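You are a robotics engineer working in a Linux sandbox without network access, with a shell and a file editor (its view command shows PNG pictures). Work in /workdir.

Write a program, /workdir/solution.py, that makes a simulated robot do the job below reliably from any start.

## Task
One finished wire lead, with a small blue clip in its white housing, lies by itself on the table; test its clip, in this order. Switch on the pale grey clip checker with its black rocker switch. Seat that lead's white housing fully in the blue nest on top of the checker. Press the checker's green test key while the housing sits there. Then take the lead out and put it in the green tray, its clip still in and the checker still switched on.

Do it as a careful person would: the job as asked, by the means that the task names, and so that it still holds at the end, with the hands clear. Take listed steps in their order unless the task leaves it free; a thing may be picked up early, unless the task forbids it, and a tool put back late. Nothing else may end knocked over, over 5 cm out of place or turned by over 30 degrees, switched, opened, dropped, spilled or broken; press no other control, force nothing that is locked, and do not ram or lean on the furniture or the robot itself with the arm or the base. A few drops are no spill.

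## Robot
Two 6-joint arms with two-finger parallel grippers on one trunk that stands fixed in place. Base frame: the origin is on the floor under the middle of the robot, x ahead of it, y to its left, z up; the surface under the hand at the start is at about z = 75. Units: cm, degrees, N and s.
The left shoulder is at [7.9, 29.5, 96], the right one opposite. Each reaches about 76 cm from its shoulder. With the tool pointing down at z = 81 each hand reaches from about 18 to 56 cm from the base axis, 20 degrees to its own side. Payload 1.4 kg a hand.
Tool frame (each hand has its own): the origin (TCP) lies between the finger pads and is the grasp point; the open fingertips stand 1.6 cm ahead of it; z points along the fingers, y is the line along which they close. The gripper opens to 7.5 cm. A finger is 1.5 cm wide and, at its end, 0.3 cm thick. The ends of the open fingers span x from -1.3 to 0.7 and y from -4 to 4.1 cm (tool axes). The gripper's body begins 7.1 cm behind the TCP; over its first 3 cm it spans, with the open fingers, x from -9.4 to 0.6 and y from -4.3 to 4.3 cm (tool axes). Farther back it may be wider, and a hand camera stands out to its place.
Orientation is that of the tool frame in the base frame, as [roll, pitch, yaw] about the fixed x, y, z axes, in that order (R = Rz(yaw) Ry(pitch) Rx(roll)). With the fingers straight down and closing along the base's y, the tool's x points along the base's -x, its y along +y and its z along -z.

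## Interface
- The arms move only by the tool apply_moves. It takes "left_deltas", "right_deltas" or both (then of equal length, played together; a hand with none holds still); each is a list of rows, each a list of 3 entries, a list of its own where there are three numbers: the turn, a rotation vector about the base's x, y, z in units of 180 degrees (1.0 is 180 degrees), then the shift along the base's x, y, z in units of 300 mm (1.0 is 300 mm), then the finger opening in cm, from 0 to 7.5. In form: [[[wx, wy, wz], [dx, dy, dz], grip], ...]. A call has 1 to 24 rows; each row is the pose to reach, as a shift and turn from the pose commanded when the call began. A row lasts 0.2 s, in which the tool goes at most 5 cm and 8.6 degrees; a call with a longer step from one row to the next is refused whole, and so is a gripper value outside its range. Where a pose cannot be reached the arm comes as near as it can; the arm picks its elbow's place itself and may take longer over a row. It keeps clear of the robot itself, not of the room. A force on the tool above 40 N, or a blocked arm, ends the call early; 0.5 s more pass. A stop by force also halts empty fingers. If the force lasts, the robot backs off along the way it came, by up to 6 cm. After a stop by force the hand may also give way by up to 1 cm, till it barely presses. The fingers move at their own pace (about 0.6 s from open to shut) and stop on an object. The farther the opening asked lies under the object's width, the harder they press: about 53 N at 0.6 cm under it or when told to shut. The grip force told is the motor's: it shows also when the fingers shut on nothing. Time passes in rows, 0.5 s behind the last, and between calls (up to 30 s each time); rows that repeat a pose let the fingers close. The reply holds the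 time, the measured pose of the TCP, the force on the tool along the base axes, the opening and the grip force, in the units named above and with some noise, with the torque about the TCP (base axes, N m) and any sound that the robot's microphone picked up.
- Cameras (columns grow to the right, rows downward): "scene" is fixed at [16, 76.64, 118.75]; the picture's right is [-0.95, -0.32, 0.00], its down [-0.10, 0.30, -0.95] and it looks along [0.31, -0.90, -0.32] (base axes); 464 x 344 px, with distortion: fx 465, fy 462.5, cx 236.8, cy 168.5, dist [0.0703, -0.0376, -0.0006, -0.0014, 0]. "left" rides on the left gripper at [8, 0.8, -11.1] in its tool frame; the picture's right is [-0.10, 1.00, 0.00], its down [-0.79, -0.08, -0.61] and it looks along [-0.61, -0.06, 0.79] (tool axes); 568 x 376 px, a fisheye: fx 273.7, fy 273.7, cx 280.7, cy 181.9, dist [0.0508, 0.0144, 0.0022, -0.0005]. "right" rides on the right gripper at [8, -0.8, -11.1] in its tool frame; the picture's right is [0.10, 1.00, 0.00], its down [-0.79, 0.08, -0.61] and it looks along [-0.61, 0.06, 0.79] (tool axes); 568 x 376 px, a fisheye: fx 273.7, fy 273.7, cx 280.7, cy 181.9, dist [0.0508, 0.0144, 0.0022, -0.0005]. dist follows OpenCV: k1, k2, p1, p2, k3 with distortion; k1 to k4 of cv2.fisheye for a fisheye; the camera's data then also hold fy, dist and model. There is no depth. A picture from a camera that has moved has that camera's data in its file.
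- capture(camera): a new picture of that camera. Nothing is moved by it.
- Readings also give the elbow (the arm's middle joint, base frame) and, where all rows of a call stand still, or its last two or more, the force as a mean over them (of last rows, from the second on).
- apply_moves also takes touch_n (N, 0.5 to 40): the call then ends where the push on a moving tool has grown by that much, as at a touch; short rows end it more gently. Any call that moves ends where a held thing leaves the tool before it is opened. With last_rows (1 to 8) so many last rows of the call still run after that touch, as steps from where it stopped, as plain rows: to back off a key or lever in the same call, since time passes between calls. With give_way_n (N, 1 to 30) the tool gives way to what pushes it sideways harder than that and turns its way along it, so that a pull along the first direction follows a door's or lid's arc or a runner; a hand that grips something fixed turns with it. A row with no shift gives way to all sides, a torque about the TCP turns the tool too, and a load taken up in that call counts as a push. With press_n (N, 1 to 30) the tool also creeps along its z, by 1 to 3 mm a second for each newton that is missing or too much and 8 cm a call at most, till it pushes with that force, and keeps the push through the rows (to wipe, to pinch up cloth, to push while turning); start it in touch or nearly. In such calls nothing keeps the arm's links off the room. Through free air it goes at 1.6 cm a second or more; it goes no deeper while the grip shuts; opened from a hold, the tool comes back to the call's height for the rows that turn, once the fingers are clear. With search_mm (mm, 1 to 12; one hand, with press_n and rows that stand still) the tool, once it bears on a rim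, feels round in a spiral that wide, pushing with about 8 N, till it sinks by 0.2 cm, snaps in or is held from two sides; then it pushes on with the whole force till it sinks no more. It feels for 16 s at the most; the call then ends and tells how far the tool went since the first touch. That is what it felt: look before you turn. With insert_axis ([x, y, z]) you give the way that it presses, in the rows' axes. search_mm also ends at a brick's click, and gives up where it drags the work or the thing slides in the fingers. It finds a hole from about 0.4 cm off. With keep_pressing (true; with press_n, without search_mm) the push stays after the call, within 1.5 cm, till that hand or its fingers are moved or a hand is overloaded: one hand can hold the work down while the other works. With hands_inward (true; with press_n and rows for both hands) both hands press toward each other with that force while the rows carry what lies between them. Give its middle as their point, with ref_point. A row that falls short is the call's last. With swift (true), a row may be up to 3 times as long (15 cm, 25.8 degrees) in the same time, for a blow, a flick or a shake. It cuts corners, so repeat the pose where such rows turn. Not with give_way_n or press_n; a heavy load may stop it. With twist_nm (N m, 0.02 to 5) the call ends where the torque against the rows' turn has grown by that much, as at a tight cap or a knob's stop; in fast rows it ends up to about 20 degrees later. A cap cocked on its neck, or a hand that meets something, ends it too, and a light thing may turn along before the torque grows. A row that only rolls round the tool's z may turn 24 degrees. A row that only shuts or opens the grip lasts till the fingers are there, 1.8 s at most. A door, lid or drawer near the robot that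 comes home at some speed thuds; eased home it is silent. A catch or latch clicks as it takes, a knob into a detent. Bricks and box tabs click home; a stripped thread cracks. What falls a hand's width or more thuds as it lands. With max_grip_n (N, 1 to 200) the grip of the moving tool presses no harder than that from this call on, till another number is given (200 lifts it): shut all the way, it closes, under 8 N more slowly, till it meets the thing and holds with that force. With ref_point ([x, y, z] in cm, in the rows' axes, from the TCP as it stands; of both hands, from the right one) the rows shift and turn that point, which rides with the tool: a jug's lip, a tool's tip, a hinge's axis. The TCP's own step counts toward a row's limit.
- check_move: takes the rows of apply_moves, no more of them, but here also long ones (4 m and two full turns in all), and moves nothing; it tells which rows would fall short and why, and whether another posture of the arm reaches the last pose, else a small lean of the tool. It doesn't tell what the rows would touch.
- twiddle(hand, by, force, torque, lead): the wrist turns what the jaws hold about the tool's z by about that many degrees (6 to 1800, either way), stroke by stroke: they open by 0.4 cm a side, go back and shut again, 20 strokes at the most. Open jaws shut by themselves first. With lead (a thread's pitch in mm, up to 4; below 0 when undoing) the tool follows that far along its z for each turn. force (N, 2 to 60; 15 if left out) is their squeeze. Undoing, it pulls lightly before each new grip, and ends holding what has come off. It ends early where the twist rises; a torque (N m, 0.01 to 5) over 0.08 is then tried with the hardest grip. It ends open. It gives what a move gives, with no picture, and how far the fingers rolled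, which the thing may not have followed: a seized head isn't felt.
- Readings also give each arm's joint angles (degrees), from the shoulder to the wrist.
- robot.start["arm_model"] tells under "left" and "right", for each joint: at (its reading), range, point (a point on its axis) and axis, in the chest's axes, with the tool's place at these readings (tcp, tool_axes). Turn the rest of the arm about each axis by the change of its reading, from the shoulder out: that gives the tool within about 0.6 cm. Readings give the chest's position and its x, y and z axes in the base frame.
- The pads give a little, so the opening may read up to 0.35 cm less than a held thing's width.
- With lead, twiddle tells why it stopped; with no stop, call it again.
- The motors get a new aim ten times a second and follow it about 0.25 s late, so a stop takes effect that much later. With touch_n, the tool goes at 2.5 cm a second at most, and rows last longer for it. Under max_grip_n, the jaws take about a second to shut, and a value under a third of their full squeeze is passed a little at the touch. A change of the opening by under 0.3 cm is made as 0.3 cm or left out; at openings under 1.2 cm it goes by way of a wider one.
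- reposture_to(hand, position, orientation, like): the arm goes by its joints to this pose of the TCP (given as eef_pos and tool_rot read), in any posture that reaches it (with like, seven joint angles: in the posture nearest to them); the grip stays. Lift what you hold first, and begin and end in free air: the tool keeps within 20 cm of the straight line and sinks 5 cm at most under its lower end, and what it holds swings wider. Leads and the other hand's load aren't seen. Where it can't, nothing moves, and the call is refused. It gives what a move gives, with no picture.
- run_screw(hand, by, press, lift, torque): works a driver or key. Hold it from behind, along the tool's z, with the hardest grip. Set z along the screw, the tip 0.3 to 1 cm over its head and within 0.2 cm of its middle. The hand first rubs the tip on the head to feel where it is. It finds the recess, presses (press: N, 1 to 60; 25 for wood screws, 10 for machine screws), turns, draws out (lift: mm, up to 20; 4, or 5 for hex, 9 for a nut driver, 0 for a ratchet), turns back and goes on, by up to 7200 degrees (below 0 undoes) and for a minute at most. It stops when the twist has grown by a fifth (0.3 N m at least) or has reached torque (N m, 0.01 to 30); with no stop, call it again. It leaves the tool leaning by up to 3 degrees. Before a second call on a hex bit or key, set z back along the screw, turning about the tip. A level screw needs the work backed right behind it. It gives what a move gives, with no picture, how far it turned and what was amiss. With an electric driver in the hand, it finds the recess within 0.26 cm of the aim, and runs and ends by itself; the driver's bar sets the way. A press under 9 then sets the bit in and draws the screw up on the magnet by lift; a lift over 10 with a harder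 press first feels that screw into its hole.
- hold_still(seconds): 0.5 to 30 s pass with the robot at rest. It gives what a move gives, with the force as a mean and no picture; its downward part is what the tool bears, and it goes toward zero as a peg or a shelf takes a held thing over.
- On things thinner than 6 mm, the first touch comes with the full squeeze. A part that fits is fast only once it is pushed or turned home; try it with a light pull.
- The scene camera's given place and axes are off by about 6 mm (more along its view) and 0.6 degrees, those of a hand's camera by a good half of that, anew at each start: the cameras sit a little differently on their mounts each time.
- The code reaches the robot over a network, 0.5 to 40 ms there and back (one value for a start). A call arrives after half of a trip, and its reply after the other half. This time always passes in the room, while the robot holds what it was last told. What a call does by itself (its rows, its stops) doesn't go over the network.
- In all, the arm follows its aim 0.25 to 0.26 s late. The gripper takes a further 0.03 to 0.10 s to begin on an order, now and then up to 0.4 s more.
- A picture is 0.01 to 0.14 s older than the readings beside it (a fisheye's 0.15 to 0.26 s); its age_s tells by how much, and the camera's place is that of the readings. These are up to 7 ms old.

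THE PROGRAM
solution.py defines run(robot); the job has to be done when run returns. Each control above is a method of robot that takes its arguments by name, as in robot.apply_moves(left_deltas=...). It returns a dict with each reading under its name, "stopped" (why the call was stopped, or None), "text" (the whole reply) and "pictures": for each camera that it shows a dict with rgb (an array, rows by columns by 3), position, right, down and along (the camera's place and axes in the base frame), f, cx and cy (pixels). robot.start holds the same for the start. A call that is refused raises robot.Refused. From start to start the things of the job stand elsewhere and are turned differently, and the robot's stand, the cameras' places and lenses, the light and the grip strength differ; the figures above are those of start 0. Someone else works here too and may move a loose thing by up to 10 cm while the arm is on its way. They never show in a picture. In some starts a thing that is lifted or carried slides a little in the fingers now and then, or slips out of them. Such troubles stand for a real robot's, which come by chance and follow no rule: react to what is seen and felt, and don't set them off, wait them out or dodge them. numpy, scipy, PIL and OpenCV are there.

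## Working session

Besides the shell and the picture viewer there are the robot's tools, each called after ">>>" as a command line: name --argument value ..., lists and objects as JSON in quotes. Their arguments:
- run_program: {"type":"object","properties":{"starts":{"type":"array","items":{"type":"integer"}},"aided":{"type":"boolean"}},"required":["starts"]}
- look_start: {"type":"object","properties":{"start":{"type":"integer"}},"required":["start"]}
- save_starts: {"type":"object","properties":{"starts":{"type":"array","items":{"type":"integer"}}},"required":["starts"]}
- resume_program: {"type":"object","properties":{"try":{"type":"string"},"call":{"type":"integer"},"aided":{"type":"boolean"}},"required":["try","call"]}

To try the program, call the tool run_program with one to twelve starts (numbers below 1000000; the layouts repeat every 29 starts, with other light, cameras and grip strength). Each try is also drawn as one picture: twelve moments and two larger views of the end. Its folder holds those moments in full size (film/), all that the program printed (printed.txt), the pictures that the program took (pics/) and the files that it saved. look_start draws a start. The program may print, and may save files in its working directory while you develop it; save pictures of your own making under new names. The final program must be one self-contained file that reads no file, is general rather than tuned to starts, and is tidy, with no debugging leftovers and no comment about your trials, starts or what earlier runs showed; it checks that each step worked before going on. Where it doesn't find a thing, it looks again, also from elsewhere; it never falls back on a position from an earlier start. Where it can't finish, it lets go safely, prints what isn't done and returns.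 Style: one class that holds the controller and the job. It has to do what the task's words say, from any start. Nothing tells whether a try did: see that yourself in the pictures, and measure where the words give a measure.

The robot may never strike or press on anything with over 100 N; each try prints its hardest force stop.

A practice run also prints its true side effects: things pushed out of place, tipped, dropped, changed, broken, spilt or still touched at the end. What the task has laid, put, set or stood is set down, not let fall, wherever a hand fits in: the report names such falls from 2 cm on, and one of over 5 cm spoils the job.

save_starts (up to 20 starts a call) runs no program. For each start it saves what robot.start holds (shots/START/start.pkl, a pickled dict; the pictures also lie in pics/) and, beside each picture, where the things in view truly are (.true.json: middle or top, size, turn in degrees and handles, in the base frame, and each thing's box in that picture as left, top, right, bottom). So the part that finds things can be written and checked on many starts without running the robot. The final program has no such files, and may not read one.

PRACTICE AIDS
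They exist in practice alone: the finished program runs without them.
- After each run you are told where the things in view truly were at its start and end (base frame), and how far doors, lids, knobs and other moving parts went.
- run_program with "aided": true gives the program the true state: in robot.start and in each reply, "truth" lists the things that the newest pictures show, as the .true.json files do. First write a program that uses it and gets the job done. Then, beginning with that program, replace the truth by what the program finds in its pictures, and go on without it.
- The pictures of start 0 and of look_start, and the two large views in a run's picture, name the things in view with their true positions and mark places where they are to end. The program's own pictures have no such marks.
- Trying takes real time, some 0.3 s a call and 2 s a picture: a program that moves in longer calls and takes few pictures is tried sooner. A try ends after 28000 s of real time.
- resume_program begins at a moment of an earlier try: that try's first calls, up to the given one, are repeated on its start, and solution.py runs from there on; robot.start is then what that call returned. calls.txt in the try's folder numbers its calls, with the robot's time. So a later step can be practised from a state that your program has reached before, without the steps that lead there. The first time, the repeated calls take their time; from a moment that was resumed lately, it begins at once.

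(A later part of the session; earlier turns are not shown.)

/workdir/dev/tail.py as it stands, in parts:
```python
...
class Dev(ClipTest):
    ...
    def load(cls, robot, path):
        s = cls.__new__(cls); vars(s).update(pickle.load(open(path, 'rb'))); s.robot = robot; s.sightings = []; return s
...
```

View /workdir/pics/p.png

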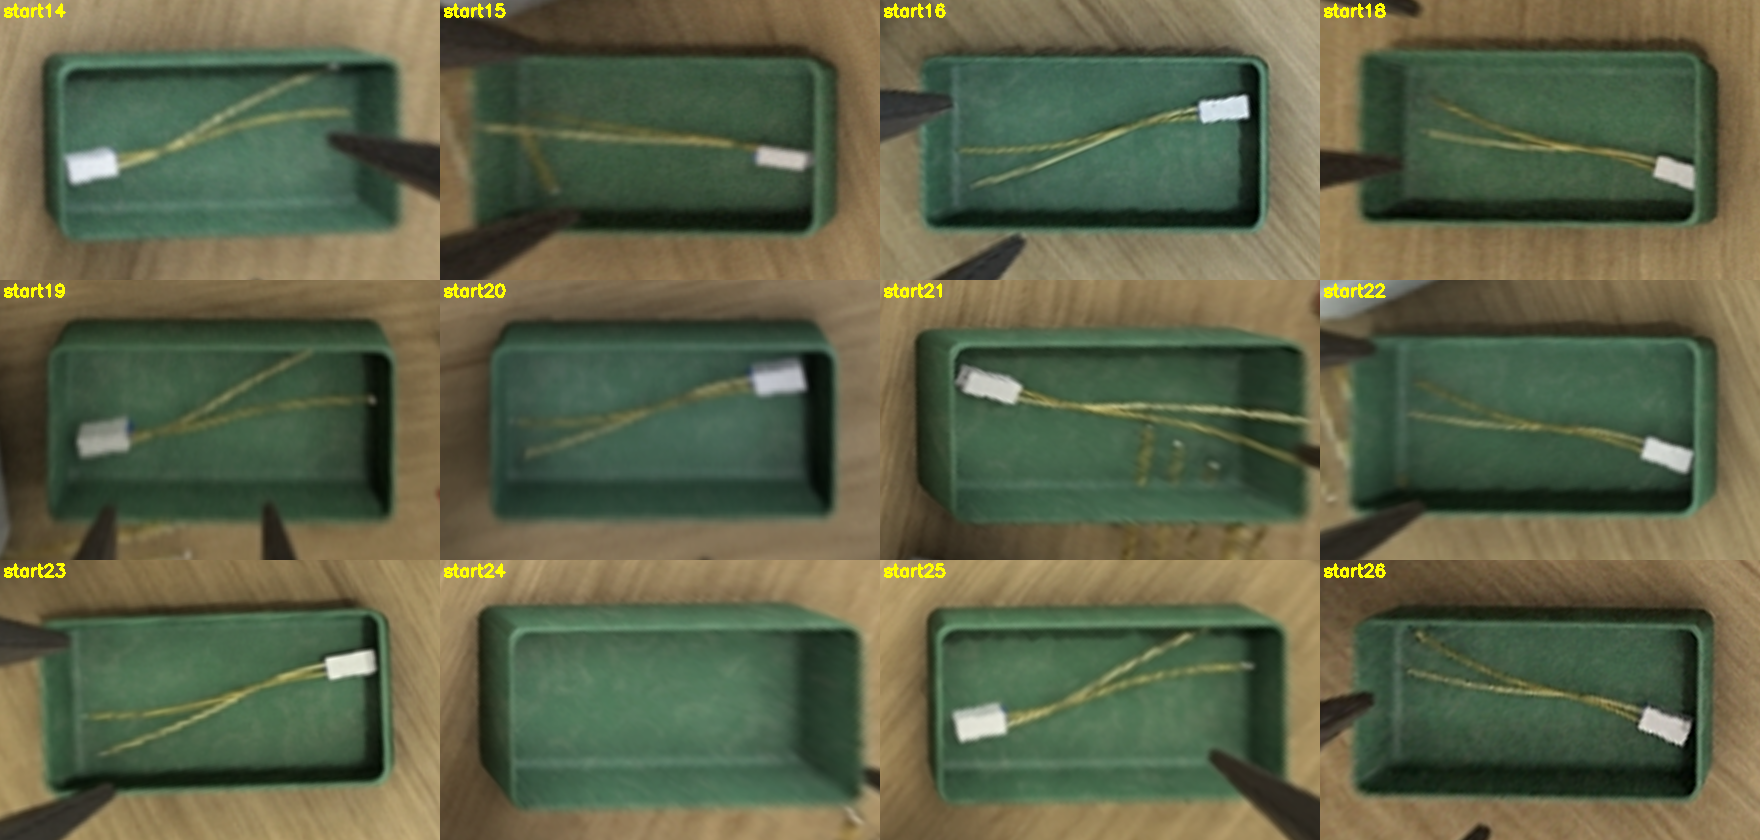

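```bash
cd /workdir && cat > /tmp/dist.py <<'E'
import sys,glob,pickle,numpy as np
for d in sorted(glob.glob(f'/workdir/runs/{sys.argv[1]}_*'),key=lambda s:int(s.split('start')[-1])):
    f=open(d+'/rec.pkl','rb'); last={}; out=[]; n=0; grasped=False
    while True:
        try: name,kw,rep=pickle.load(f)
        except EOFError: break
        if any(0.7<rep.get(h+'_gripper_width',7)<1.3 for h in('left','right')): grasped=True
        for t in rep.get('truth') or []:
            k=t['name']; p=np.array(t.get('centre',t.get('top')))
            if k in('flexible wire lead','retainer clip') or (k=='finished wire lead' and grasped): continue
            if k in last and np.linalg.norm(p-last[k])>0.25: out.append(f'{k}@{n}:{(p-last[k]).round(1)}')
            last[k]=p
        n+=1
    print(d.split('_')[-1],out)
E
python3 /tmp/dist.py 018; python3 /tmp/dist.py 019; sed -n 8,32p runs/019_start24/log.txt; cat runs/019_start15/log.txt | tail -14
```

```text
start1 ['terminal lock@7:[-0.2  0.6  0. ]', 'terminal lock@7:[ 0.6 -1.4  0. ]', 'terminal lock@7:[0.2 0.7 0. ]', 'terminal lock@7:[-0.1  0.6  0. ]', 'terminal lock@7:[-0.1  0.5  0.1]', 'terminal lock@7:[ 0.8 -1.6 -0.1]', 'terminal lock@19:[-1.2  0.6  0. ]', 'terminal lock@20:[-0.2  0.6  0. ]', 'terminal lock@20:[ 0.2 -0.6  0. ]', 'terminal lock@20:[0.4 1.  0.1]', 'terminal lock@20:[ 0.1 -0.5 -0.1]', 'insulating tape roll@37:[ 0.5 -6.7  0. ]', 'insulating tape roll@38:[-0.5  6.7  0. ]', 'insulating tape roll@38:[ 0.5 -6.7  0. ]', 'insulating tape roll@39:[-0.5  6.7  0. ]', 'insulating tape roll@39:[ 0.5 -6.7  0. ]', 'insulating tape roll@40:[-0.5  6.7  0. ]', 'insulating tape roll@40:[ 0.5 -6.7  0. ]', 'insulating tape roll@41:[-0.5  6.7  0. ]', 'insulating tape roll@41:[ 0.5 -6.7  0. ]', 'insulating tape roll@42:[-0.5  6.7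  0. ]', 'insulating tape roll@42:[ 0.5 -6.7  0. ]', 'insulating tape roll@43:[-0.5  6.7  0. ]', 'insulating tape roll@43:[ 0.5 -6.7  0. ]', 'insulating tape roll@44:[-0.5  6.7  0. ]', 'insulating tape roll@44:[ 0.5 -6.7  0. ]', 'insulating tape roll@45:[-0.5  6.7  0. ]', 'insulating tape roll@45:[ 0.5 -6.7  0. ]', 'insulating tape roll@86:[-0.5  6.7  0. ]', 'insulating tape roll@86:[ 0.5 -6.7  0. ]', 'insulating tape roll@87:[-0.5  6.7  0. ]', 'insulating tape roll@87:[ 0.5 -6.7  0. ]', 'insulating tape roll@88:[-0.5  6.7  0. ]', 'insulating tape roll@88:[ 0.5 -6.7  0. ]', 'insulating tape roll@89:[-0.5  6.7  0. ]', 'insulating tape roll@89:[ 0.5 -6.7  0. ]', 'insulating tape roll@90:[-0.5  6.7  0. ]', 'insulating tape roll@90:[ 0.5 -6.7  0. ]', 'insulating tape roll@91:[-0.5  6.7  0. ]', 'insulating tape roll@91:[ 0.5 -6.7  0. ]', 'insulating tape roll@92:[-0.5  6.7  0. ]', 'insulating tape roll@92:[ 0.5 -6.7  0. ]', 'insulating tape roll@93:[-0.5  6.7  0. ]', 'insulating tape roll@93:[ 0.5 -6.7  0. ]', 'insulating tape roll@94:[-0.5  6.7  0. ]', 'insulating tape roll@94:[ 0.5 -6.7  0. ]', 'insulating tape roll@95:[-0.5  6.7  0. ]', 'insulating tape roll@99:[ 0.5 -6.7  0. ]', 'insulating tape roll@100:[-0.5  6.7  0. ]', 'insulating tape roll@100:[ 0.5 -6.7  0. ]', 'insulating tape roll@101:[-0.5  6.7  0. ]', 'insulating tape roll@101:[ 0.5 -6.7  0. ]', 'insulating tape roll@102:[-0.5  6.7  0. ]', 'insulating tape roll@102:[ 0.5 -6.7  0. ]', 'insulating tape roll@103:[-0.5  6.7  0. ]', 'insulating tape roll@103:[ 0.5 -6.7  0. ]', 'insulating tape roll@104:[-0.5  6.7  0. ]', 'insulating tape roll@109:[ 0.5 -6.7  0. ]', 'insulating tape roll@110:[-0.5  6.7  0. ]', 'insulating tape roll@110:[ 0.5 -6.7  0. ]', 'insulating tape roll@111:[-0.5  6.7  0. ]', 'insulating tape roll@111:[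 0.5 -6.7  0. ]', 'insulating tape roll@112:[-0.5  6.7  0. ]', 'insulating tape roll@112:[ 0.5 -6.7  0. ]', 'insulating tape roll@113:[-0.5  6.7  0. ]', 'insulating tape roll@113:[ 0.5 -6.7  0. ]', 'insulating tape roll@114:[-0.5  6.7  0. ]', 'insulating tape roll@114:[ 0.5 -6.7  0. ]', 'insulating tape roll@115:[-0.5  6.7  0. ]', 'insulating tape roll@115:[ 0.5 -6.7  0. ]', 'insulating tape roll@116:[-0.5  6.7  0. ]', 'insulating tape roll@116:[ 0.5 -6.7  0. ]', 'terminal lock@120:[-0.1 -1.3  0. ]', 'terminal lock@120:[-0.4  0.8  0. ]', 'terminal lock@120:[-0.2  0.6  0. ]', 'terminal lock@120:[ 1.4 -1.2  0. ]', 'terminal lock@120:[-0.7  1.1  0. ]', 'terminal lock@120:[-0.1  0.5  0.1]', 'terminal lock@121:[ 0.  -1.8 -0.1]', 'terminal lock@121:[-0.4  0.8  0. ]', 'terminal lock@121:[-0.2  0.6  0. ]', 'terminal lock@121:[ 1.4 -1.2  0. ]', 'terminal lock@121:[-0.7  1.1  0. ]', 'terminal lock@121:[-0.1  0.5  0.1]', 'terminal lock@122:[ 0.  -1.8 -0.1]', 'terminal lock@122:[-0.4  0.8  0. ]', 'terminal lock@122:[-0.2  0.6  0. ]', 'terminal lock@122:[ 1.4 -1.2  0. ]', 'terminal lock@122:[-0.7  1.1  0. ]', 'terminal lock@122:[-0.1  0.5  0.1]', 'terminal lock@123:[ 0.  -1.8 -0.1]', 'terminal lock@123:[-0.4  0.8  0. ]', 'terminal lock@123:[-0.2  0.6  0. ]', 'terminal lock@123:[ 1.4 -1.2  0. ]', 'terminal lock@123:[-0.7  1.1  0. ]', 'terminal lock@123:[-0.1  0.5  0.1]', 'terminal lock@124:[ 0.  -1.8 -0.1]', 'terminal lock@124:[-0.4  0.8  0. ]', 'terminal lock@124:[-0.2  0.6  0. ]', 'terminal lock@124:[ 1.4 -1.2  0. ]', 'terminal lock@124:[-0.7  1.1  0. ]', 'terminal lock@124:[-0.1  0.5  0.1]', 'terminal lock@125:[ 0.  -1.8 -0.1]', 'terminal lock@125:[-0.4  0.8  0. ]', 'terminal lock@125:[-0.2  0.6  0. ]', 'terminal lock@125:[ 1.4 -1.2  0. ]', 'terminal lock@125:[-0.7  1.1  0. ]', 'terminal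 lock@125:[-0.1  0.5  0.1]', 'terminal lock@126:[ 0.  -1.8 -0.1]', 'terminal lock@126:[-0.4  0.8  0. ]', 'terminal lock@126:[-0.2  0.6  0. ]', 'terminal lock@126:[ 1.4 -1.2  0. ]', 'terminal lock@126:[-0.7  1.1  0. ]', 'terminal lock@126:[-0.1  0.5  0.1]', 'terminal lock@127:[-0.4 -1.  -0.1]', 'terminal lock@127:[ 0.4 -0.8  0. ]', 'terminal lock@127:[-0.6  1.4  0. ]', 'terminal lock@127:[ 0.7 -0.1  0. ]', 'terminal lock@127:[-0.1  0.5  0.1]', 'terminal lock@127:[ 0.8 -1.6 -0.1]']
start3 ['terminal lock@7:[ 0.4 -0.8  0. ]', 'terminal lock@7:[-0.6  1.4  0. ]', 'terminal lock@7:[ 0.8 -0.7  0. ]', 'terminal lock@7:[-0.1  0.6  0. ]', 'terminal lock@7:[-0.1  0.5  0.1]', 'terminal lock@7:[ 0.8 -1.6 -0.1]', 'terminal lock@9:[-0.8 -0.2  0. ]', 'insulating tape roll@12:[ 0.5 -6.7  0. ]', 'insulating tape roll@14:[-0.5  6.7  0. ]', 'terminal lock@17:[-0.4  0.8  0. ]', 'terminal lock@18:[0.4 1.  0.1]', 'insulating tape roll@31:[ 0.5 -6.7  0. ]', 'insulating tape roll@32:[-0.5  6.7  0. ]', 'insulating tape roll@32:[ 0.5 -6.7  0. ]', 'insulating tape roll@33:[-0.5  6.7  0. ]', 'insulating tape roll@33:[ 0.5 -6.7  0. ]', 'insulating tape roll@37:[-0.5  6.7  0. ]', 'insulating tape roll@37:[ 0.5 -6.7  0. ]', 'insulating tape roll@38:[-0.5  6.7  0. ]', 'insulating tape roll@38:[ 0.5 -6.7  0. ]', 'insulating tape roll@39:[-0.5  6.7  0. ]', 'insulating tape roll@39:[ 0.5 -6.7  0. ]', 'insulating tape roll@40:[-0.5  6.7  0. ]', 'insulating tape roll@40:[ 0.5 -6.7  0. ]', 'insulating tape roll@41:[-0.5  6.7  0. ]', 'insulating tape roll@41:[ 0.5 -6.7  0. ]', 'insulating tape roll@42:[-0.5  6.7  0. ]', 'insulating tape roll@42:[ 0.5 -6.7  0. ]', 'insulating tape roll@43:[-0.5  6.7  0. ]', 'insulating tape roll@43:[ 0.5 -6.7  0. ]', 'insulating tape roll@44:[-0.5  6.7  0. ]', 'insulating tape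 roll@44:[ 0.5 -6.7  0. ]', 'insulating tape roll@45:[-0.5  6.7  0. ]', 'insulating tape roll@45:[ 0.5 -6.7  0. ]', 'insulating tape roll@51:[-0.5  6.7  0. ]', 'insulating tape roll@51:[ 0.5 -6.7  0. ]', 'insulating tape roll@52:[-0.5  6.7  0. ]', 'insulating tape roll@52:[ 0.5 -6.7  0. ]', 'insulating tape roll@53:[-0.5  6.7  0. ]', 'insulating tape roll@86:[ 0.5 -6.7  0. ]', 'insulating tape roll@87:[-0.5  6.7  0. ]', 'insulating tape roll@87:[ 0.5 -6.7  0. ]', 'insulating tape roll@88:[-0.5  6.7  0. ]', 'insulating tape roll@88:[ 0.5 -6.7  0. ]', 'insulating tape roll@89:[-0.5  6.7  0. ]', 'insulating tape roll@89:[ 0.5 -6.7  0. ]', 'insulating tape roll@90:[-0.5  6.7  0. ]', 'insulating tape roll@90:[ 0.5 -6.7  0. ]', 'insulating tape roll@91:[-0.5  6.7  0. ]', 'insulating tape roll@91:[ 0.5 -6.7  0. ]', 'insulating tape roll@92:[-0.5  6.7  0. ]', 'insulating tape roll@92:[ 0.5 -6.7  0. ]', 'insulating tape roll@93:[-0.5  6.7  0. ]', 'insulating tape roll@93:[ 0.5 -6.7  0. ]', 'insulating tape roll@94:[-0.5  6.7  0. ]', 'insulating tape roll@94:[ 0.5 -6.7  0. ]', 'insulating tape roll@95:[-0.5  6.7  0. ]', 'insulating tape roll@95:[ 0.5 -6.7  0. ]', 'insulating tape roll@96:[-0.5  6.7  0. ]', 'insulating tape roll@96:[ 0.5 -6.7  0. ]', 'insulating tape roll@97:[-0.5  6.7  0. ]', 'insulating tape roll@97:[ 0.5 -6.7  0. ]', 'insulating tape roll@98:[-0.5  6.7  0. ]', 'insulating tape roll@98:[ 0.5 -6.7  0. ]', 'insulating tape roll@99:[-0.5  6.7  0. ]', 'insulating tape roll@99:[ 0.5 -6.7  0. ]', 'insulating tape roll@100:[-0.5  6.7  0. ]', 'insulating tape roll@100:[ 0.5 -6.7  0. ]', 'insulating tape roll@101:[-0.5  6.7  0. ]', 'insulating tape roll@101:[ 0.5 -6.7  0. ]', 'insulating tape roll@102:[-0.5  6.7  0. ]', 'insulating tape roll@102:[ 0.5 -6.7  0. ]', 'insulating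 tape roll@103:[-0.5  6.7  0. ]', 'insulating tape roll@103:[ 0.5 -6.7  0. ]', 'insulating tape roll@104:[-0.5  6.7  0. ]', 'insulating tape roll@104:[ 0.5 -6.7  0. ]', 'insulating tape roll@105:[-0.5  6.7  0. ]', 'insulating tape roll@105:[ 0.5 -6.7  0. ]', 'insulating tape roll@106:[-0.5  6.7  0. ]', 'insulating tape roll@106:[ 0.5 -6.7  0. ]', 'insulating tape roll@107:[-0.5  6.7  0. ]', 'insulating tape roll@107:[ 0.5 -6.7  0. ]', 'insulating tape roll@108:[-0.5  6.7  0. ]', 'insulating tape roll@108:[ 0.5 -6.7  0. ]', 'insulating tape roll@109:[-0.5  6.7  0. ]', 'insulating tape roll@109:[ 0.5 -6.7  0. ]', 'insulating tape roll@110:[-0.5  6.7  0. ]', 'insulating tape roll@110:[ 0.5 -6.7  0. ]', 'insulating tape roll@111:[-0.5  6.7  0. ]', 'insulating tape roll@111:[ 0.5 -6.7  0. ]', 'insulating tape roll@112:[-0.5  6.7  0. ]', 'insulating tape roll@112:[ 0.5 -6.7  0. ]', 'insulating tape roll@113:[-0.5  6.7  0. ]', 'insulating tape roll@113:[ 0.5 -6.7  0. ]', 'insulating tape roll@114:[-0.5  6.7  0. ]', 'insulating tape roll@114:[ 0.5 -6.7  0. ]', 'insulating tape roll@115:[-0.5  6.7  0. ]', 'insulating tape roll@115:[ 0.5 -6.7  0. ]', 'insulating tape roll@116:[-0.5  6.7  0. ]', 'insulating tape roll@116:[ 0.5 -6.7  0. ]', 'insulating tape roll@117:[-0.5  6.7  0. ]', 'insulating tape roll@117:[ 0.5 -6.7  0. ]', 'insulating tape roll@118:[-0.5  6.7  0. ]', 'insulating tape roll@118:[ 0.5 -6.7  0. ]', 'banded lead hank@140:[19.1  3.4  0. ]', 'terminal lock@141:[ 0.  -1.8 -0.1]', 'terminal lock@141:[-0.4  0.8  0. ]', 'terminal lock@141:[-0.2  0.6  0. ]', 'terminal lock@141:[ 0.8 -0.7  0. ]', 'terminal lock@141:[ 0.6 -0.5  0. ]', 'terminal lock@141:[-0.7  1.1  0. ]', 'terminal lock@141:[-0.1  0.5  0.1]', 'terminal lock@141:[ 0.9 -0.8 -0.1]', 'terminal lock@142:[-0.9 -1.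   0. ]', 'terminal lock@142:[-0.4  0.8  0. ]', 'terminal lock@142:[-0.2  0.6  0. ]', 'terminal lock@142:[ 0.8 -0.7  0. ]', 'terminal lock@142:[ 0.6 -0.5  0. ]', 'terminal lock@142:[-0.7  1.1  0. ]', 'terminal lock@142:[-0.1  0.5  0.1]', 'terminal lock@142:[ 0.9 -0.8 -0.1]', 'banded lead hank@142:[-19.1  -3.4   0. ]', 'terminal lock@143:[-0.9 -1.   0. ]', 'terminal lock@143:[-0.4  0.8  0. ]', 'terminal lock@143:[-0.2  0.6  0. ]', 'terminal lock@143:[ 0.8 -0.7  0. ]', 'terminal lock@143:[ 0.6 -0.5  0. ]', 'terminal lock@143:[-0.7  1.1  0. ]', 'terminal lock@143:[-0.1  0.5  0.1]', 'terminal lock@143:[ 0.9 -0.8 -0.1]', 'terminal lock@144:[-0.9 -1.   0. ]', 'terminal lock@144:[-0.4  0.8  0. ]', 'terminal lock@144:[-0.2  0.6  0. ]', 'terminal lock@144:[ 0.8 -0.7  0. ]', 'terminal lock@144:[ 0.6 -0.5  0. ]', 'terminal lock@144:[-0.7  1.1  0. ]', 'terminal lock@144:[-0.1  0.5  0.1]', 'terminal lock@144:[ 0.9 -0.8 -0.1]', 'terminal lock@145:[-0.9 -1.   0. ]', 'terminal lock@145:[-0.4  0.8  0. ]', 'terminal lock@145:[-0.2  0.6  0. ]', 'terminal lock@145:[ 0.8 -0.7  0. ]', 'terminal lock@145:[ 0.6 -0.5  0. ]', 'terminal lock@145:[-0.7  1.1  0. ]', 'terminal lock@145:[-0.1  0.5  0.1]', 'terminal lock@145:[ 0.9 -0.8 -0.1]', 'terminal lock@146:[-1.3 -0.2  0. ]', 'terminal lock@146:[ 0.4 -0.8  0. ]', 'terminal lock@146:[-0.6  1.4  0. ]', 'terminal lock@146:[ 0.8 -0.7  0. ]', 'terminal lock@146:[-0.1  0.6  0. ]', 'terminal lock@146:[-0.1  0.5  0.1]', 'terminal lock@146:[ 0.8 -1.6 -0.1]']
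start6 ['terminal lock@10:[ 0.4 -0.8  0. ]', 'terminal lock@10:[-0.6  1.4  0. ]', 'terminal lock@10:[ 0.8 -0.7  0. ]', 'terminal lock@10:[-0.1  0.6  0. ]', 'terminal lock@10:[-0.1  0.5  0.1]', 'terminal lock@10:[ 0.8 -1.6 -0.1]', 'terminal lock@10:[0.1 0.8 0. ]', 'terminal lock@11:[-0.9 -1.   0. ]', 'insulating tape roll@12:[ 0.5 -6.7  0. ]', 'insulating tape roll@13:[-0.5  6.7  0. ]', 'terminal lock@17:[-0.4  0.8  0. ]', 'terminal lock@17:[-0.2  0.6  0. ]', 'terminal lock@18:[ 0.6 -1.4  0. ]', 'terminal lock@18:[-0.4  0.8  0. ]', 'terminal lock@18:[-0.2  0.6  0. ]', 'insulating tape roll@37:[ 0.5 -6.7  0. ]', 'insulating tape roll@38:[-0.5  6.7  0. ]', 'insulating tape roll@38:[ 0.5 -6.7  0. ]', 'insulating tape roll@39:[-0.5  6.7  0. ]', 'insulating tape roll@39:[ 0.5 -6.7  0. ]', 'insulating tape roll@40:[-0.5  6.7  0. ]', 'insulating tape roll@40:[ 0.5 -6.7  0. ]', 'insulating tape roll@41:[-0.5  6.7  0. ]', 'insulating tape roll@41:[ 0.5 -6.7  0. ]', 'insulating tape roll@42:[-0.5  6.7  0. ]', 'insulating tape roll@42:[ 0.5 -6.7  0. ]', 'insulating tape roll@43:[-0.5  6.7  0. ]', 'insulating tape roll@43:[ 0.5 -6.7  0. ]', 'insulating tape roll@44:[-0.5  6.7  0. ]', 'insulating tape roll@44:[ 0.5 -6.7  0. ]', 'insulating tape roll@45:[-0.5  6.7  0. ]', 'insulating tape roll@45:[ 0.5 -6.7  0. ]', 'insulating tape roll@46:[-0.5  6.7  0. ]', 'insulating tape roll@46:[ 0.5 -6.7  0. ]', 'insulating tape roll@72:[-0.5  6.7  0. ]', 'insulating tape roll@72:[ 0.5 -6.7  0. ]', 'insulating tape roll@73:[-0.5  6.7  0. ]', 'insulating tape roll@73:[ 0.5 -6.7  0. ]', 'insulating tape roll@74:[-0.5  6.7  0. ]', 'insulating tape roll@74:[ 0.5 -6.7  0. ]', 'insulating tape roll@75:[-0.5  6.7  0. ]', 'insulating tape roll@75:[ 0.5 -6.7  0. ]', 'insulating tape roll@76:[-0.5  6.7  0.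 ]', 'insulating tape roll@76:[ 0.5 -6.7  0. ]', 'insulating tape roll@77:[-0.5  6.7  0. ]', 'insulating tape roll@77:[ 0.5 -6.7  0. ]', 'insulating tape roll@78:[-0.5  6.7  0. ]', 'insulating tape roll@78:[ 0.5 -6.7  0. ]', 'insulating tape roll@79:[-0.5  6.7  0. ]', 'insulating tape roll@79:[ 0.5 -6.7  0. ]', 'insulating tape roll@80:[-0.5  6.7  0. ]', 'insulating tape roll@80:[ 0.5 -6.7  0. ]', 'insulating tape roll@81:[-0.5  6.7  0. ]', 'insulating tape roll@81:[ 0.5 -6.7  0. ]', 'insulating tape roll@82:[-0.5  6.7  0. ]', 'insulating tape roll@82:[ 0.5 -6.7  0. ]', 'insulating tape roll@83:[-0.5  6.7  0. ]', 'insulating tape roll@83:[ 0.5 -6.7  0. ]', 'insulating tape roll@84:[-0.5  6.7  0. ]', 'insulating tape roll@84:[ 0.5 -6.7  0. ]', 'insulating tape roll@85:[-0.5  6.7  0. ]', 'insulating tape roll@85:[ 0.5 -6.7  0. ]', 'insulating tape roll@86:[-0.5  6.7  0. ]', 'insulating tape roll@86:[ 0.5 -6.7  0. ]', 'insulating tape roll@87:[-0.5  6.7  0. ]', 'insulating tape roll@87:[ 0.5 -6.7  0. ]', 'insulating tape roll@88:[-0.5  6.7  0. ]', 'insulating tape roll@88:[ 0.5 -6.7  0. ]', 'insulating tape roll@89:[-0.5  6.7  0. ]', 'insulating tape roll@89:[ 0.5 -6.7  0. ]', 'insulating tape roll@90:[-0.5  6.7  0. ]', 'insulating tape roll@90:[ 0.5 -6.7  0. ]', 'insulating tape roll@91:[-0.5  6.7  0. ]', 'insulating tape roll@91:[ 0.5 -6.7  0. ]', 'insulating tape roll@92:[-0.5  6.7  0. ]', 'insulating tape roll@92:[ 0.5 -6.7  0. ]', 'insulating tape roll@93:[-0.5  6.7  0. ]', 'insulating tape roll@93:[ 0.5 -6.7  0. ]', 'insulating tape roll@94:[-0.5  6.7  0. ]', 'insulating tape roll@94:[ 0.5 -6.7  0. ]', 'insulating tape roll@95:[-0.5  6.7  0. ]', 'insulating tape roll@95:[ 0.5 -6.7  0. ]', 'insulating tape roll@96:[-0.5  6.7  0. ]', 'insulating tape roll@96:[ 0.5 -6.7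  0. ]', 'insulating tape roll@97:[-0.5  6.7  0. ]', 'insulating tape roll@97:[ 0.5 -6.7  0. ]', 'insulating tape roll@98:[-0.5  6.7  0. ]', 'insulating tape roll@98:[ 0.5 -6.7  0. ]', 'insulating tape roll@99:[-0.5  6.7  0. ]', 'insulating tape roll@99:[ 0.5 -6.7  0. ]', 'insulating tape roll@100:[-0.5  6.7  0. ]', 'insulating tape roll@100:[ 0.5 -6.7  0. ]', 'insulating tape roll@101:[-0.5  6.7  0. ]', 'insulating tape roll@101:[ 0.5 -6.7  0. ]', 'insulating tape roll@102:[-0.5  6.7  0. ]', 'insulating tape roll@102:[ 0.5 -6.7  0. ]', 'terminal lock@106:[ 0.2 -0.6  0. ]', 'terminal lock@106:[-0.2  0.6  0. ]', 'terminal lock@106:[ 0.6 -1.4  0. ]', 'terminal lock@106:[0.2 0.7 0. ]', 'terminal lock@107:[-0.6  0.1  0. ]', 'terminal lock@107:[-0.2  0.6  0. ]', 'terminal lock@107:[ 0.6 -1.4  0. ]', 'terminal lock@107:[0.2 0.7 0. ]', 'pass tray@108:[0.1 0.6 0. ]', 'terminal lock@108:[-0.6  0.1  0. ]', 'terminal lock@108:[-0.2  0.6  0. ]', 'terminal lock@108:[ 0.6 -1.4  0. ]', 'terminal lock@108:[0.2 0.7 0. ]', 'terminal lock@109:[-0.6  0.1  0. ]', 'terminal lock@109:[-0.2  0.6  0. ]', 'terminal lock@109:[ 0.6 -1.4  0. ]', 'terminal lock@109:[0.2 0.7 0. ]', 'terminal lock@110:[-0.6  0.1  0. ]', 'terminal lock@110:[-0.2  0.6  0. ]', 'terminal lock@110:[ 0.6 -1.4  0. ]', 'terminal lock@110:[0.2 0.7 0. ]']
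< truncated lines 4-20 >
...7  0. ]', 'insulating tape roll@112:[ 0.5 -6.7  0. ]', 'insulating tape roll@113:[-0.5  6.7  0. ]', 'insulating tape roll@113:[ 0.5 -6.7  0. ]', 'insulating tape roll@114:[-0.5  6.7  0. ]', 'insulating tape roll@114:[ 0.5 -6.7  0. ]', 'insulating tape roll@115:[-0.5  6.7  0. ]', 'insulating tape roll@115:[ 0.5 -6.7  0. ]', 'insulating tape roll@116:[-0.5  6.7  0. ]', 'insulating tape roll@116:[ 0.5 -6.7  0. ]', 'insulating tape roll@117:[-0.5  6.7  0. ]', 'insulating tape roll@117:[ 0.5 -6.7  0. ]', 'insulating tape roll@118:[-0.5  6.7  0. ]', 'insulating tape roll@118:[ 0.5 -6.7  0. ]', 'insulating tape roll@119:[-0.5  6.7  0. ]', 'insulating tape roll@119:[ 0.5 -6.7  0. ]', 'insulating tape roll@120:[-0.5  6.7  0. ]', 'insulating tape roll@120:[ 0.5 -6.7  0. ]', 'checker test key@121:[ 0.   0.  -0.3]', 'insulating tape roll@121:[-0.5  6.7  0. ]', 'insulating tape roll@121:[ 0.5 -6.7  0. ]', 'checker test key@122:[0.  0.  0.3]', 'insulating tape roll@122:[-0.5  6.7  0. ]', 'insulating tape roll@122:[ 0.5 -6.7  0. ]', 'insulating tape roll@123:[-0.5  6.7  0. ]', 'insulating tape roll@123:[ 0.5 -6.7  0. ]', 'insulating tape roll@124:[-0.5  6.7  0. ]', 'insulating tape roll@124:[ 0.5 -6.7  0. ]', 'insulating tape roll@125:[-0.5  6.7  0. ]', 'insulating tape roll@125:[ 0.5 -6.7  0. ]', 'insulating tape roll@126:[-0.5  6.7  0. ]', 'insulating tape roll@126:[ 0.5 -6.7  0. ]', 'insulating tape roll@127:[-0.5  6.7  0. ]', 'insulating tape roll@127:[ 0.5 -6.7  0. ]', 'insulating tape roll@128:[-0.5  6.7  0. ]', 'insulating tape roll@128:[ 0.5 -6.7  0. ]', 'insulating tape roll@129:[-0.5  6.7  0. ]', 'insulating tape roll@129:[ 0.5 -6.7  0. ]', 'insulating tape roll@130:[-0.5  6.7  0. ]', 'insulating tape roll@130:[ 0.5 -6.7  0. ]', 'insulating tape roll@131:[-0.5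  6.7  0. ]', 'insulating tape roll@131:[ 0.5 -6.7  0. ]', 'insulating tape roll@132:[-0.5  6.7  0. ]', 'insulating tape roll@132:[ 0.5 -6.7  0. ]', 'insulating tape roll@133:[-0.5  6.7  0. ]', 'insulating tape roll@133:[ 0.5 -6.7  0. ]', 'insulating tape roll@134:[-0.5  6.7  0. ]', 'insulating tape roll@134:[ 0.5 -6.7  0. ]']
start25 ['terminal lock@9:[ 0.4 -0.8  0. ]', 'terminal lock@9:[-0.6  1.4  0. ]', 'terminal lock@9:[ 0.8 -0.7  0. ]', 'terminal lock@9:[-0.1  0.6  0. ]', 'terminal lock@9:[-0.1  0.5  0.1]', 'terminal lock@9:[ 0.8 -1.6 -0.1]', 'insulating tape roll@40:[ 0.5 -6.7  0. ]', 'insulating tape roll@41:[-0.5  6.7  0. ]', 'insulating tape roll@41:[ 0.5 -6.7  0. ]', 'insulating tape roll@42:[-0.5  6.7  0. ]', 'insulating tape roll@42:[ 0.5 -6.7  0. ]', 'insulating tape roll@43:[-0.5  6.7  0. ]', 'insulating tape roll@43:[ 0.5 -6.7  0. ]', 'insulating tape roll@44:[-0.5  6.7  0. ]', 'insulating tape roll@44:[ 0.5 -6.7  0. ]', 'insulating tape roll@45:[-0.5  6.7  0. ]', 'insulating tape roll@45:[ 0.5 -6.7  0. ]', 'insulating tape roll@46:[-0.5  6.7  0. ]', 'insulating tape roll@46:[ 0.5 -6.7  0. ]', 'insulating tape roll@47:[-0.5  6.7  0. ]', 'insulating tape roll@47:[ 0.5 -6.7  0. ]', 'insulating tape roll@48:[-0.5  6.7  0. ]', 'insulating tape roll@48:[ 0.5 -6.7  0. ]', 'insulating tape roll@49:[-0.5  6.7  0. ]', 'insulating tape roll@49:[ 0.5 -6.7  0. ]', 'insulating tape roll@69:[-0.5  6.7  0. ]', 'insulating tape roll@76:[ 0.5 -6.7  0. ]', 'insulating tape roll@78:[-0.5  6.7  0. ]', 'insulating tape roll@78:[ 0.5 -6.7  0. ]', 'insulating tape roll@79:[-0.5  6.7  0. ]', 'insulating tape roll@79:[ 0.5 -6.7  0. ]', 'insulating tape roll@80:[-0.5  6.7  0. ]', 'insulating tape roll@80:[ 0.5 -6.7  0. ]', 'insulating tape roll@81:[-0.5  6.7  0. ]', 'insulating tape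 roll@81:[ 0.5 -6.7  0. ]', 'insulating tape roll@82:[-0.5  6.7  0. ]', 'insulating tape roll@82:[ 0.5 -6.7  0. ]', 'insulating tape roll@83:[-0.5  6.7  0. ]', 'insulating tape roll@83:[ 0.5 -6.7  0. ]', 'insulating tape roll@84:[-0.5  6.7  0. ]', 'insulating tape roll@84:[ 0.5 -6.7  0. ]', 'insulating tape roll@85:[-0.5  6.7  0. ]', 'insulating tape roll@85:[ 0.5 -6.7  0. ]', 'insulating tape roll@86:[-0.5  6.7  0. ]', 'insulating tape roll@86:[ 0.5 -6.7  0. ]', 'insulating tape roll@87:[-0.5  6.7  0. ]', 'insulating tape roll@91:[ 0.5 -6.7  0. ]', 'insulating tape roll@92:[-0.5  6.7  0. ]', 'insulating tape roll@92:[ 0.5 -6.7  0. ]', 'insulating tape roll@93:[-0.5  6.7  0. ]', 'insulating tape roll@93:[ 0.5 -6.7  0. ]', 'checker test key@94:[ 0.   0.  -0.3]', 'insulating tape roll@94:[-0.5  6.7  0. ]', 'insulating tape roll@94:[ 0.5 -6.7  0. ]', 'checker test key@95:[0.  0.  0.3]', 'insulating tape roll@95:[-0.5  6.7  0. ]', 'insulating tape roll@95:[ 0.5 -6.7  0. ]', 'insulating tape roll@96:[-0.5  6.7  0. ]', 'insulating tape roll@101:[ 0.5 -6.7  0. ]', 'insulating tape roll@102:[-0.5  6.7  0. ]', 'insulating tape roll@102:[ 0.5 -6.7  0. ]', 'insulating tape roll@103:[-0.5  6.7  0. ]', 'insulating tape roll@103:[ 0.5 -6.7  0. ]', 'insulating tape roll@104:[-0.5  6.7  0. ]', 'insulating tape roll@104:[ 0.5 -6.7  0. ]', 'insulating tape roll@105:[-0.5  6.7  0. ]', 'insulating tape roll@105:[ 0.5 -6.7  0. ]', 'insulating tape roll@106:[-0.5  6.7  0. ]', 'insulating tape roll@106:[ 0.5 -6.7  0. ]', 'insulating tape roll@107:[-0.5  6.7  0. ]', 'insulating tape roll@107:[ 0.5 -6.7  0. ]', 'insulating tape roll@108:[-0.5  6.7  0. ]', 'insulating tape roll@108:[ 0.5 -6.7  0. ]', 'terminal lock@109:[-1.2  0.6  0. ]', 'terminal lock@109:[-0.2  0.6  0. ]', 'terminal lock@109:[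 0.6 -1.4  0. ]']
start26 ['terminal lock@11:[ 0.4 -0.8  0. ]', 'terminal lock@11:[-0.6  1.4  0. ]', 'terminal lock@11:[ 0.8 -0.7  0. ]', 'terminal lock@11:[-0.1  0.6  0. ]', 'terminal lock@11:[-0.1  0.5  0.1]', 'terminal lock@19:[-0.4 -1.  -0.1]', 'terminal lock@19:[ 0.4 -0.8  0. ]', 'terminal lock@19:[-0.6  1.4  0. ]', 'terminal lock@19:[ 0.8 -0.7  0. ]', 'terminal lock@19:[-0.1  0.6  0. ]', 'terminal lock@19:[-0.1  0.5  0.1]', 'terminal lock@19:[ 0.8 -1.6 -0.1]', 'terminal lock@19:[0.1 0.8 0. ]', 'insulating tape roll@37:[-0.5  6.7  0. ]', 'insulating tape roll@37:[ 0.5 -6.7  0. ]', 'insulating tape roll@38:[-0.5  6.7  0. ]', 'insulating tape roll@38:[ 0.5 -6.7  0. ]', 'insulating tape roll@39:[-0.5  6.7  0. ]', 'insulating tape roll@39:[ 0.5 -6.7  0. ]', 'insulating tape roll@40:[-0.5  6.7  0. ]', 'insulating tape roll@40:[ 0.5 -6.7  0. ]', 'insulating tape roll@41:[-0.5  6.7  0. ]', 'insulating tape roll@41:[ 0.5 -6.7  0. ]', 'insulating tape roll@42:[-0.5  6.7  0. ]', 'insulating tape roll@42:[ 0.5 -6.7  0. ]', 'insulating tape roll@43:[-0.5  6.7  0. ]', 'insulating tape roll@43:[ 0.5 -6.7  0. ]', 'insulating tape roll@44:[-0.5  6.7  0. ]', 'insulating tape roll@44:[ 0.5 -6.7  0. ]', 'insulating tape roll@45:[-0.5  6.7  0. ]', 'insulating tape roll@45:[ 0.5 -6.7  0. ]', 'insulating tape roll@46:[-0.5  6.7  0. ]', 'insulating tape roll@46:[ 0.5 -6.7  0. ]', 'insulating tape roll@47:[-0.5  6.7  0. ]', 'insulating tape roll@47:[ 0.5 -6.7  0. ]', 'insulating tape roll@48:[-0.5  6.7  0. ]', 'insulating tape roll@48:[ 0.5 -6.7  0. ]', 'insulating tape roll@49:[-0.5  6.7  0. ]', 'insulating tape roll@49:[ 0.5 -6.7  0. ]', 'insulating tape roll@77:[-0.5  6.7  0. ]', 'insulating tape roll@77:[ 0.5 -6.7  0. ]', 'insulating tape roll@78:[-0.5  6.7  0. ]', 'insulating tape roll@78:[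 0.5 -6.7  0. ]', 'insulating tape roll@79:[-0.5  6.7  0. ]', 'insulating tape roll@79:[ 0.5 -6.7  0. ]', 'insulating tape roll@80:[-0.5  6.7  0. ]', 'insulating tape roll@80:[ 0.5 -6.7  0. ]', 'insulating tape roll@81:[-0.5  6.7  0. ]', 'insulating tape roll@81:[ 0.5 -6.7  0. ]', 'insulating tape roll@82:[-0.5  6.7  0. ]', 'insulating tape roll@82:[ 0.5 -6.7  0. ]', 'insulating tape roll@83:[-0.5  6.7  0. ]', 'insulating tape roll@83:[ 0.5 -6.7  0. ]', 'insulating tape roll@84:[-0.5  6.7  0. ]', 'insulating tape roll@84:[ 0.5 -6.7  0. ]', 'insulating tape roll@85:[-0.5  6.7  0. ]', 'insulating tape roll@85:[ 0.5 -6.7  0. ]', 'insulating tape roll@86:[-0.5  6.7  0. ]', 'insulating tape roll@86:[ 0.5 -6.7  0. ]', 'insulating tape roll@87:[-0.5  6.7  0. ]', 'insulating tape roll@87:[ 0.5 -6.7  0. ]', 'insulating tape roll@88:[-0.5  6.7  0. ]', 'insulating tape roll@88:[ 0.5 -6.7  0. ]', 'insulating tape roll@89:[-0.5  6.7  0. ]', 'insulating tape roll@89:[ 0.5 -6.7  0. ]', 'insulating tape roll@90:[-0.5  6.7  0. ]', 'insulating tape roll@90:[ 0.5 -6.7  0. ]', 'insulating tape roll@91:[-0.5  6.7  0. ]', 'insulating tape roll@91:[ 0.5 -6.7  0. ]', 'insulating tape roll@92:[-0.5  6.7  0. ]', 'insulating tape roll@92:[ 0.5 -6.7  0. ]', 'insulating tape roll@93:[-0.5  6.7  0. ]', 'insulating tape roll@93:[ 0.5 -6.7  0. ]', 'insulating tape roll@94:[-0.5  6.7  0. ]', 'insulating tape roll@94:[ 0.5 -6.7  0. ]', 'insulating tape roll@95:[-0.5  6.7  0. ]', 'insulating tape roll@95:[ 0.5 -6.7  0. ]', 'insulating tape roll@96:[-0.5  6.7  0. ]', 'insulating tape roll@96:[ 0.5 -6.7  0. ]', 'insulating tape roll@97:[-0.5  6.7  0. ]', 'insulating tape roll@97:[ 0.5 -6.7  0. ]', 'insulating tape roll@98:[-0.5  6.7  0. ]', 'insulating tape roll@98:[ 0.5 -6.7  0. ]', 'insulating tape roll@99:[-0.5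  6.7  0. ]', 'insulating tape roll@99:[ 0.5 -6.7  0. ]', 'checker test key@100:[ 0.   0.  -0.3]', 'insulating tape roll@100:[-0.5  6.7  0. ]', 'insulating tape roll@100:[ 0.5 -6.7  0. ]', 'checker test key@101:[0.  0.  0.3]', 'insulating tape roll@101:[-0.5  6.7  0. ]', 'insulating tape roll@101:[ 0.5 -6.7  0. ]', 'insulating tape roll@102:[-0.5  6.7  0. ]', 'insulating tape roll@102:[ 0.5 -6.7  0. ]', 'insulating tape roll@103:[-0.5  6.7  0. ]', 'insulating tape roll@103:[ 0.5 -6.7  0. ]', 'insulating tape roll@104:[-0.5  6.7  0. ]', 'insulating tape roll@104:[ 0.5 -6.7  0. ]', 'insulating tape roll@105:[-0.5  6.7  0. ]', 'insulating tape roll@105:[ 0.5 -6.7  0. ]', 'insulating tape roll@106:[-0.5  6.7  0. ]', 'insulating tape roll@106:[ 0.5 -6.7  0. ]', 'insulating tape roll@107:[-0.5  6.7  0. ]', 'insulating tape roll@107:[ 0.5 -6.7  0. ]', 'insulating tape roll@108:[-0.5  6.7  0. ]', 'insulating tape roll@108:[ 0.5 -6.7  0. ]', 'insulating tape roll@109:[-0.5  6.7  0. ]', 'insulating tape roll@109:[ 0.5 -6.7  0. ]', 'insulating tape roll@110:[-0.5  6.7  0. ]', 'insulating tape roll@110:[ 0.5 -6.7  0. ]', 'insulating tape roll@111:[-0.5  6.7  0. ]', 'insulating tape roll@111:[ 0.5 -6.7  0. ]', 'insulating tape roll@112:[-0.5  6.7  0. ]', 'insulating tape roll@112:[ 0.5 -6.7  0. ]', 'insulating tape roll@113:[-0.5  6.7  0. ]', 'insulating tape roll@113:[ 0.5 -6.7  0. ]', 'insulating tape roll@114:[-0.5  6.7  0. ]', 'insulating tape roll@114:[ 0.5 -6.7  0. ]', 'insulating tape roll@115:[-0.5  6.7  0. ]', 'insulating tape roll@115:[ 0.5 -6.7  0. ]', 'insulating tape roll@116:[-0.5  6.7  0. ]', 'insulating tape roll@116:[ 0.5 -6.7  0. ]', 'insulating tape roll@117:[-0.5  6.7  0. ]', 'insulating tape roll@117:[ 0.5 -6.7  0. ]', 'insulating tape roll@118:[-0.5  6.7  0. ]',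 'insulating tape roll@118:[ 0.5 -6.7  0. ]', 'insulating tape roll@119:[-0.5  6.7  0. ]', 'insulating tape roll@119:[ 0.5 -6.7  0. ]', 'insulating tape roll@120:[-0.5  6.7  0. ]', 'insulating tape roll@120:[ 0.5 -6.7  0. ]', 'terminal lock@121:[-1.3 -0.2  0. ]', 'terminal lock@121:[-0.2  0.6  0. ]', 'terminal lock@121:[ 0.6 -1.4  0. ]', 'terminal lock@121:[0.2 0.7 0. ]', 'pass tray@134:[-0.6 -0.1  0. ]']
[49 102s f25]   settled [-0.02  0.04  0.2 ]
[50 104s f25]   pushed [-4.02 -0.29 -1.37] [-2.0, -2.2, 3.2]
[51 106s f25]   pushed [-3.94 -0.18 -0.23] [-6.8, -4.2, -0.7]
[53 108s f26]   checker [68.74 -0.98 81.  ] [-0.2 -0.1 -0.7]
[53 108s f26] SWITCH_ON {'power'} ([44.2, -8.0, 75.4], -90.0, 90, None)
[58 117s f29]   found lead [44.82 -8.94 75.4 ] [ 0.   0.  -0.8]
[58 117s f29]   picking left [0.29 0.   1.28] [180.  30. 180.]
[71 131s f31]   settled [ 0.02 -0.05  0.18]
[72 132s f31]   pushed [46.09 -8.85 75.33] [-3.4, 3.2, 4.4]
[81 138s f32]   settled [ 0.17 -0.1   0.24]
[82 140s f32]   pushed [45.57 -8.67 75.36] [1.0, -1.2, 4.1]
[84 142s f33]   grasped left 0.96 [ 0.72  0.   -0.33] ([44.2, -7.9, 75.4], -89.0, 90, None)
[85 144s f33] PICK_UP {'power'} ([44.0, -8.0, 82.9], -90.0, 89, None)
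[85 144s f33]   meeting_place [42.  0. 91.] [-80.  70.   0.]
[90 159s f34]   held [-0.02  0.05  0.91  0.01 -0.05  0.28] ([40.8, 0.7, 90.8], -10.0, 20, None)
[92 160s f35]   held [-0.01 -0.02  0.09 -0.    0.05  0.64] ([40.8, 0.7, 90.8], -10.0, 20, None)
[96 164s f35]   settled [ 0.01  0.01 -0.06]
[97 165s f35]   grasped right 0.98 [-0.29  0.    0.25] ([40.8, 0.7, 90.8], -10.0, 20, None)
[99 169s f35] HAND_OVER {'power'} ([40.7, 0.7, 90.8], -10.0, 20, None)
[102 178s f36]   checker [68.98 -1.44 80.9 ] [-0.1  0.  -0.9]
[102 178s f37]   held [-0.04  0.01 -0.05 -0.11  0.06 -0.2 ] ([65.3, 0.3, 88.4], -91.0, 10, None)
[104 180s f38]   checker [68.97 -1.36 80.9 ] [ 0.  -0.2 -0.7]
[104 180s f39]   held [-0.    0.01  0.01 -0.2   0.04 -0.09] ([66.9, -0.4, 83.9], -91.0, 11, None)
[108 184s f39]   settled [0.03 0.02 0.12]
[109 186s f39]   pushed [ 0.4   0.3  -0.13] [-8.0, -3.4, 1.9]
[114 207s f40]   grasped left 0.99 [-0.42  0.    0.17] ([57.7, -0.3, 80.6], -89.0, 1, None)
[116 211s f40] TAKE_OUT {'power', 'pass'} ([55.7, -0.1, 87.4], -89.0, 0, None)
[118 214s f41]   found green tray [55.61 11.63 76.3 ] [  0.    0.  157.7]
[118 214s f41]   laying [ 5.48 -1.09  1.73] [177.3  -0.3 -18.6]
Trying again: the left arm cannot reach
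[119 216s f41] WITHDRAW {'power', 'pass'} ([42.5, 13.9, 98.4], -98.0, 46, None)
[121 218s f42]   found green tray [55.4  11.42 76.17] [  0.    0.  157.8]
[121 218s f42]   laying [ 5.48 -1.09  1.73] [177.3  -0.3 -18.6]
[124 222s f43]   settled [-0.13 -0.06 -0.16]
[125 225s f43]   pushed [49.47 16.06 75.8 ] [-4.0, 1.0, 2.6]
[129 230s f44]   found green tray True
[129 230s f44] PUT_IN_TRAY {'power', 'pass'} ([49.9, 14.9, 76.0], 148.0, 92, None)
[130 234s f44] END True
real time 501
```

```bash
cd /workdir && sed -i "s/if k in('flexible wire lead','retainer clip') or/if k not in('finished wire lead','pass tray','rework tray','clip checker') or/" /tmp/dist.py && cp /tmp/dist.py dist.py && (python3 dist.py 018; python3 dist.py 019) | cut -c1-200
```

```text
start1 []
start3 []
start6 ['pass tray@108:[0.1 0.6 0. ]']
start7 ['pass tray@104:[-0.4 -0.7  0. ]']
start8 ['pass tray@137:[-0.3 -0.1  0. ]']
start9 []
start10 ['pass tray@118:[-0.6 -0.1  0. ]', 'pass tray@119:[ 0.  -0.3  0. ]']
start11 ['pass tray@114:[0.3 0.2 0. ]']
start12 ['pass tray@114:[-0.4  0.1  0. ]']
start13 ['pass tray@110:[-0.7  0.5  0. ]']
start14 ['pass tray@110:[ 0.2 -0.7  0. ]']
start15 []
start16 ['pass tray@107:[-0.3  0.1  0. ]', 'pass tray@108:[-0.4 -0.5  0. ]']
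start18 []
start19 ['pass tray@126:[ 0.5 -0.1  0. ]']
start20 ['pass tray@130:[-0.6  0.1  0. ]']
start21 []
start22 []
start23 ['pass tray@115:[-0.5 -0.6  0. ]']
start24 []
start25 []
start26 ['pass tray@134:[-0.6 -0.1  0. ]']
```

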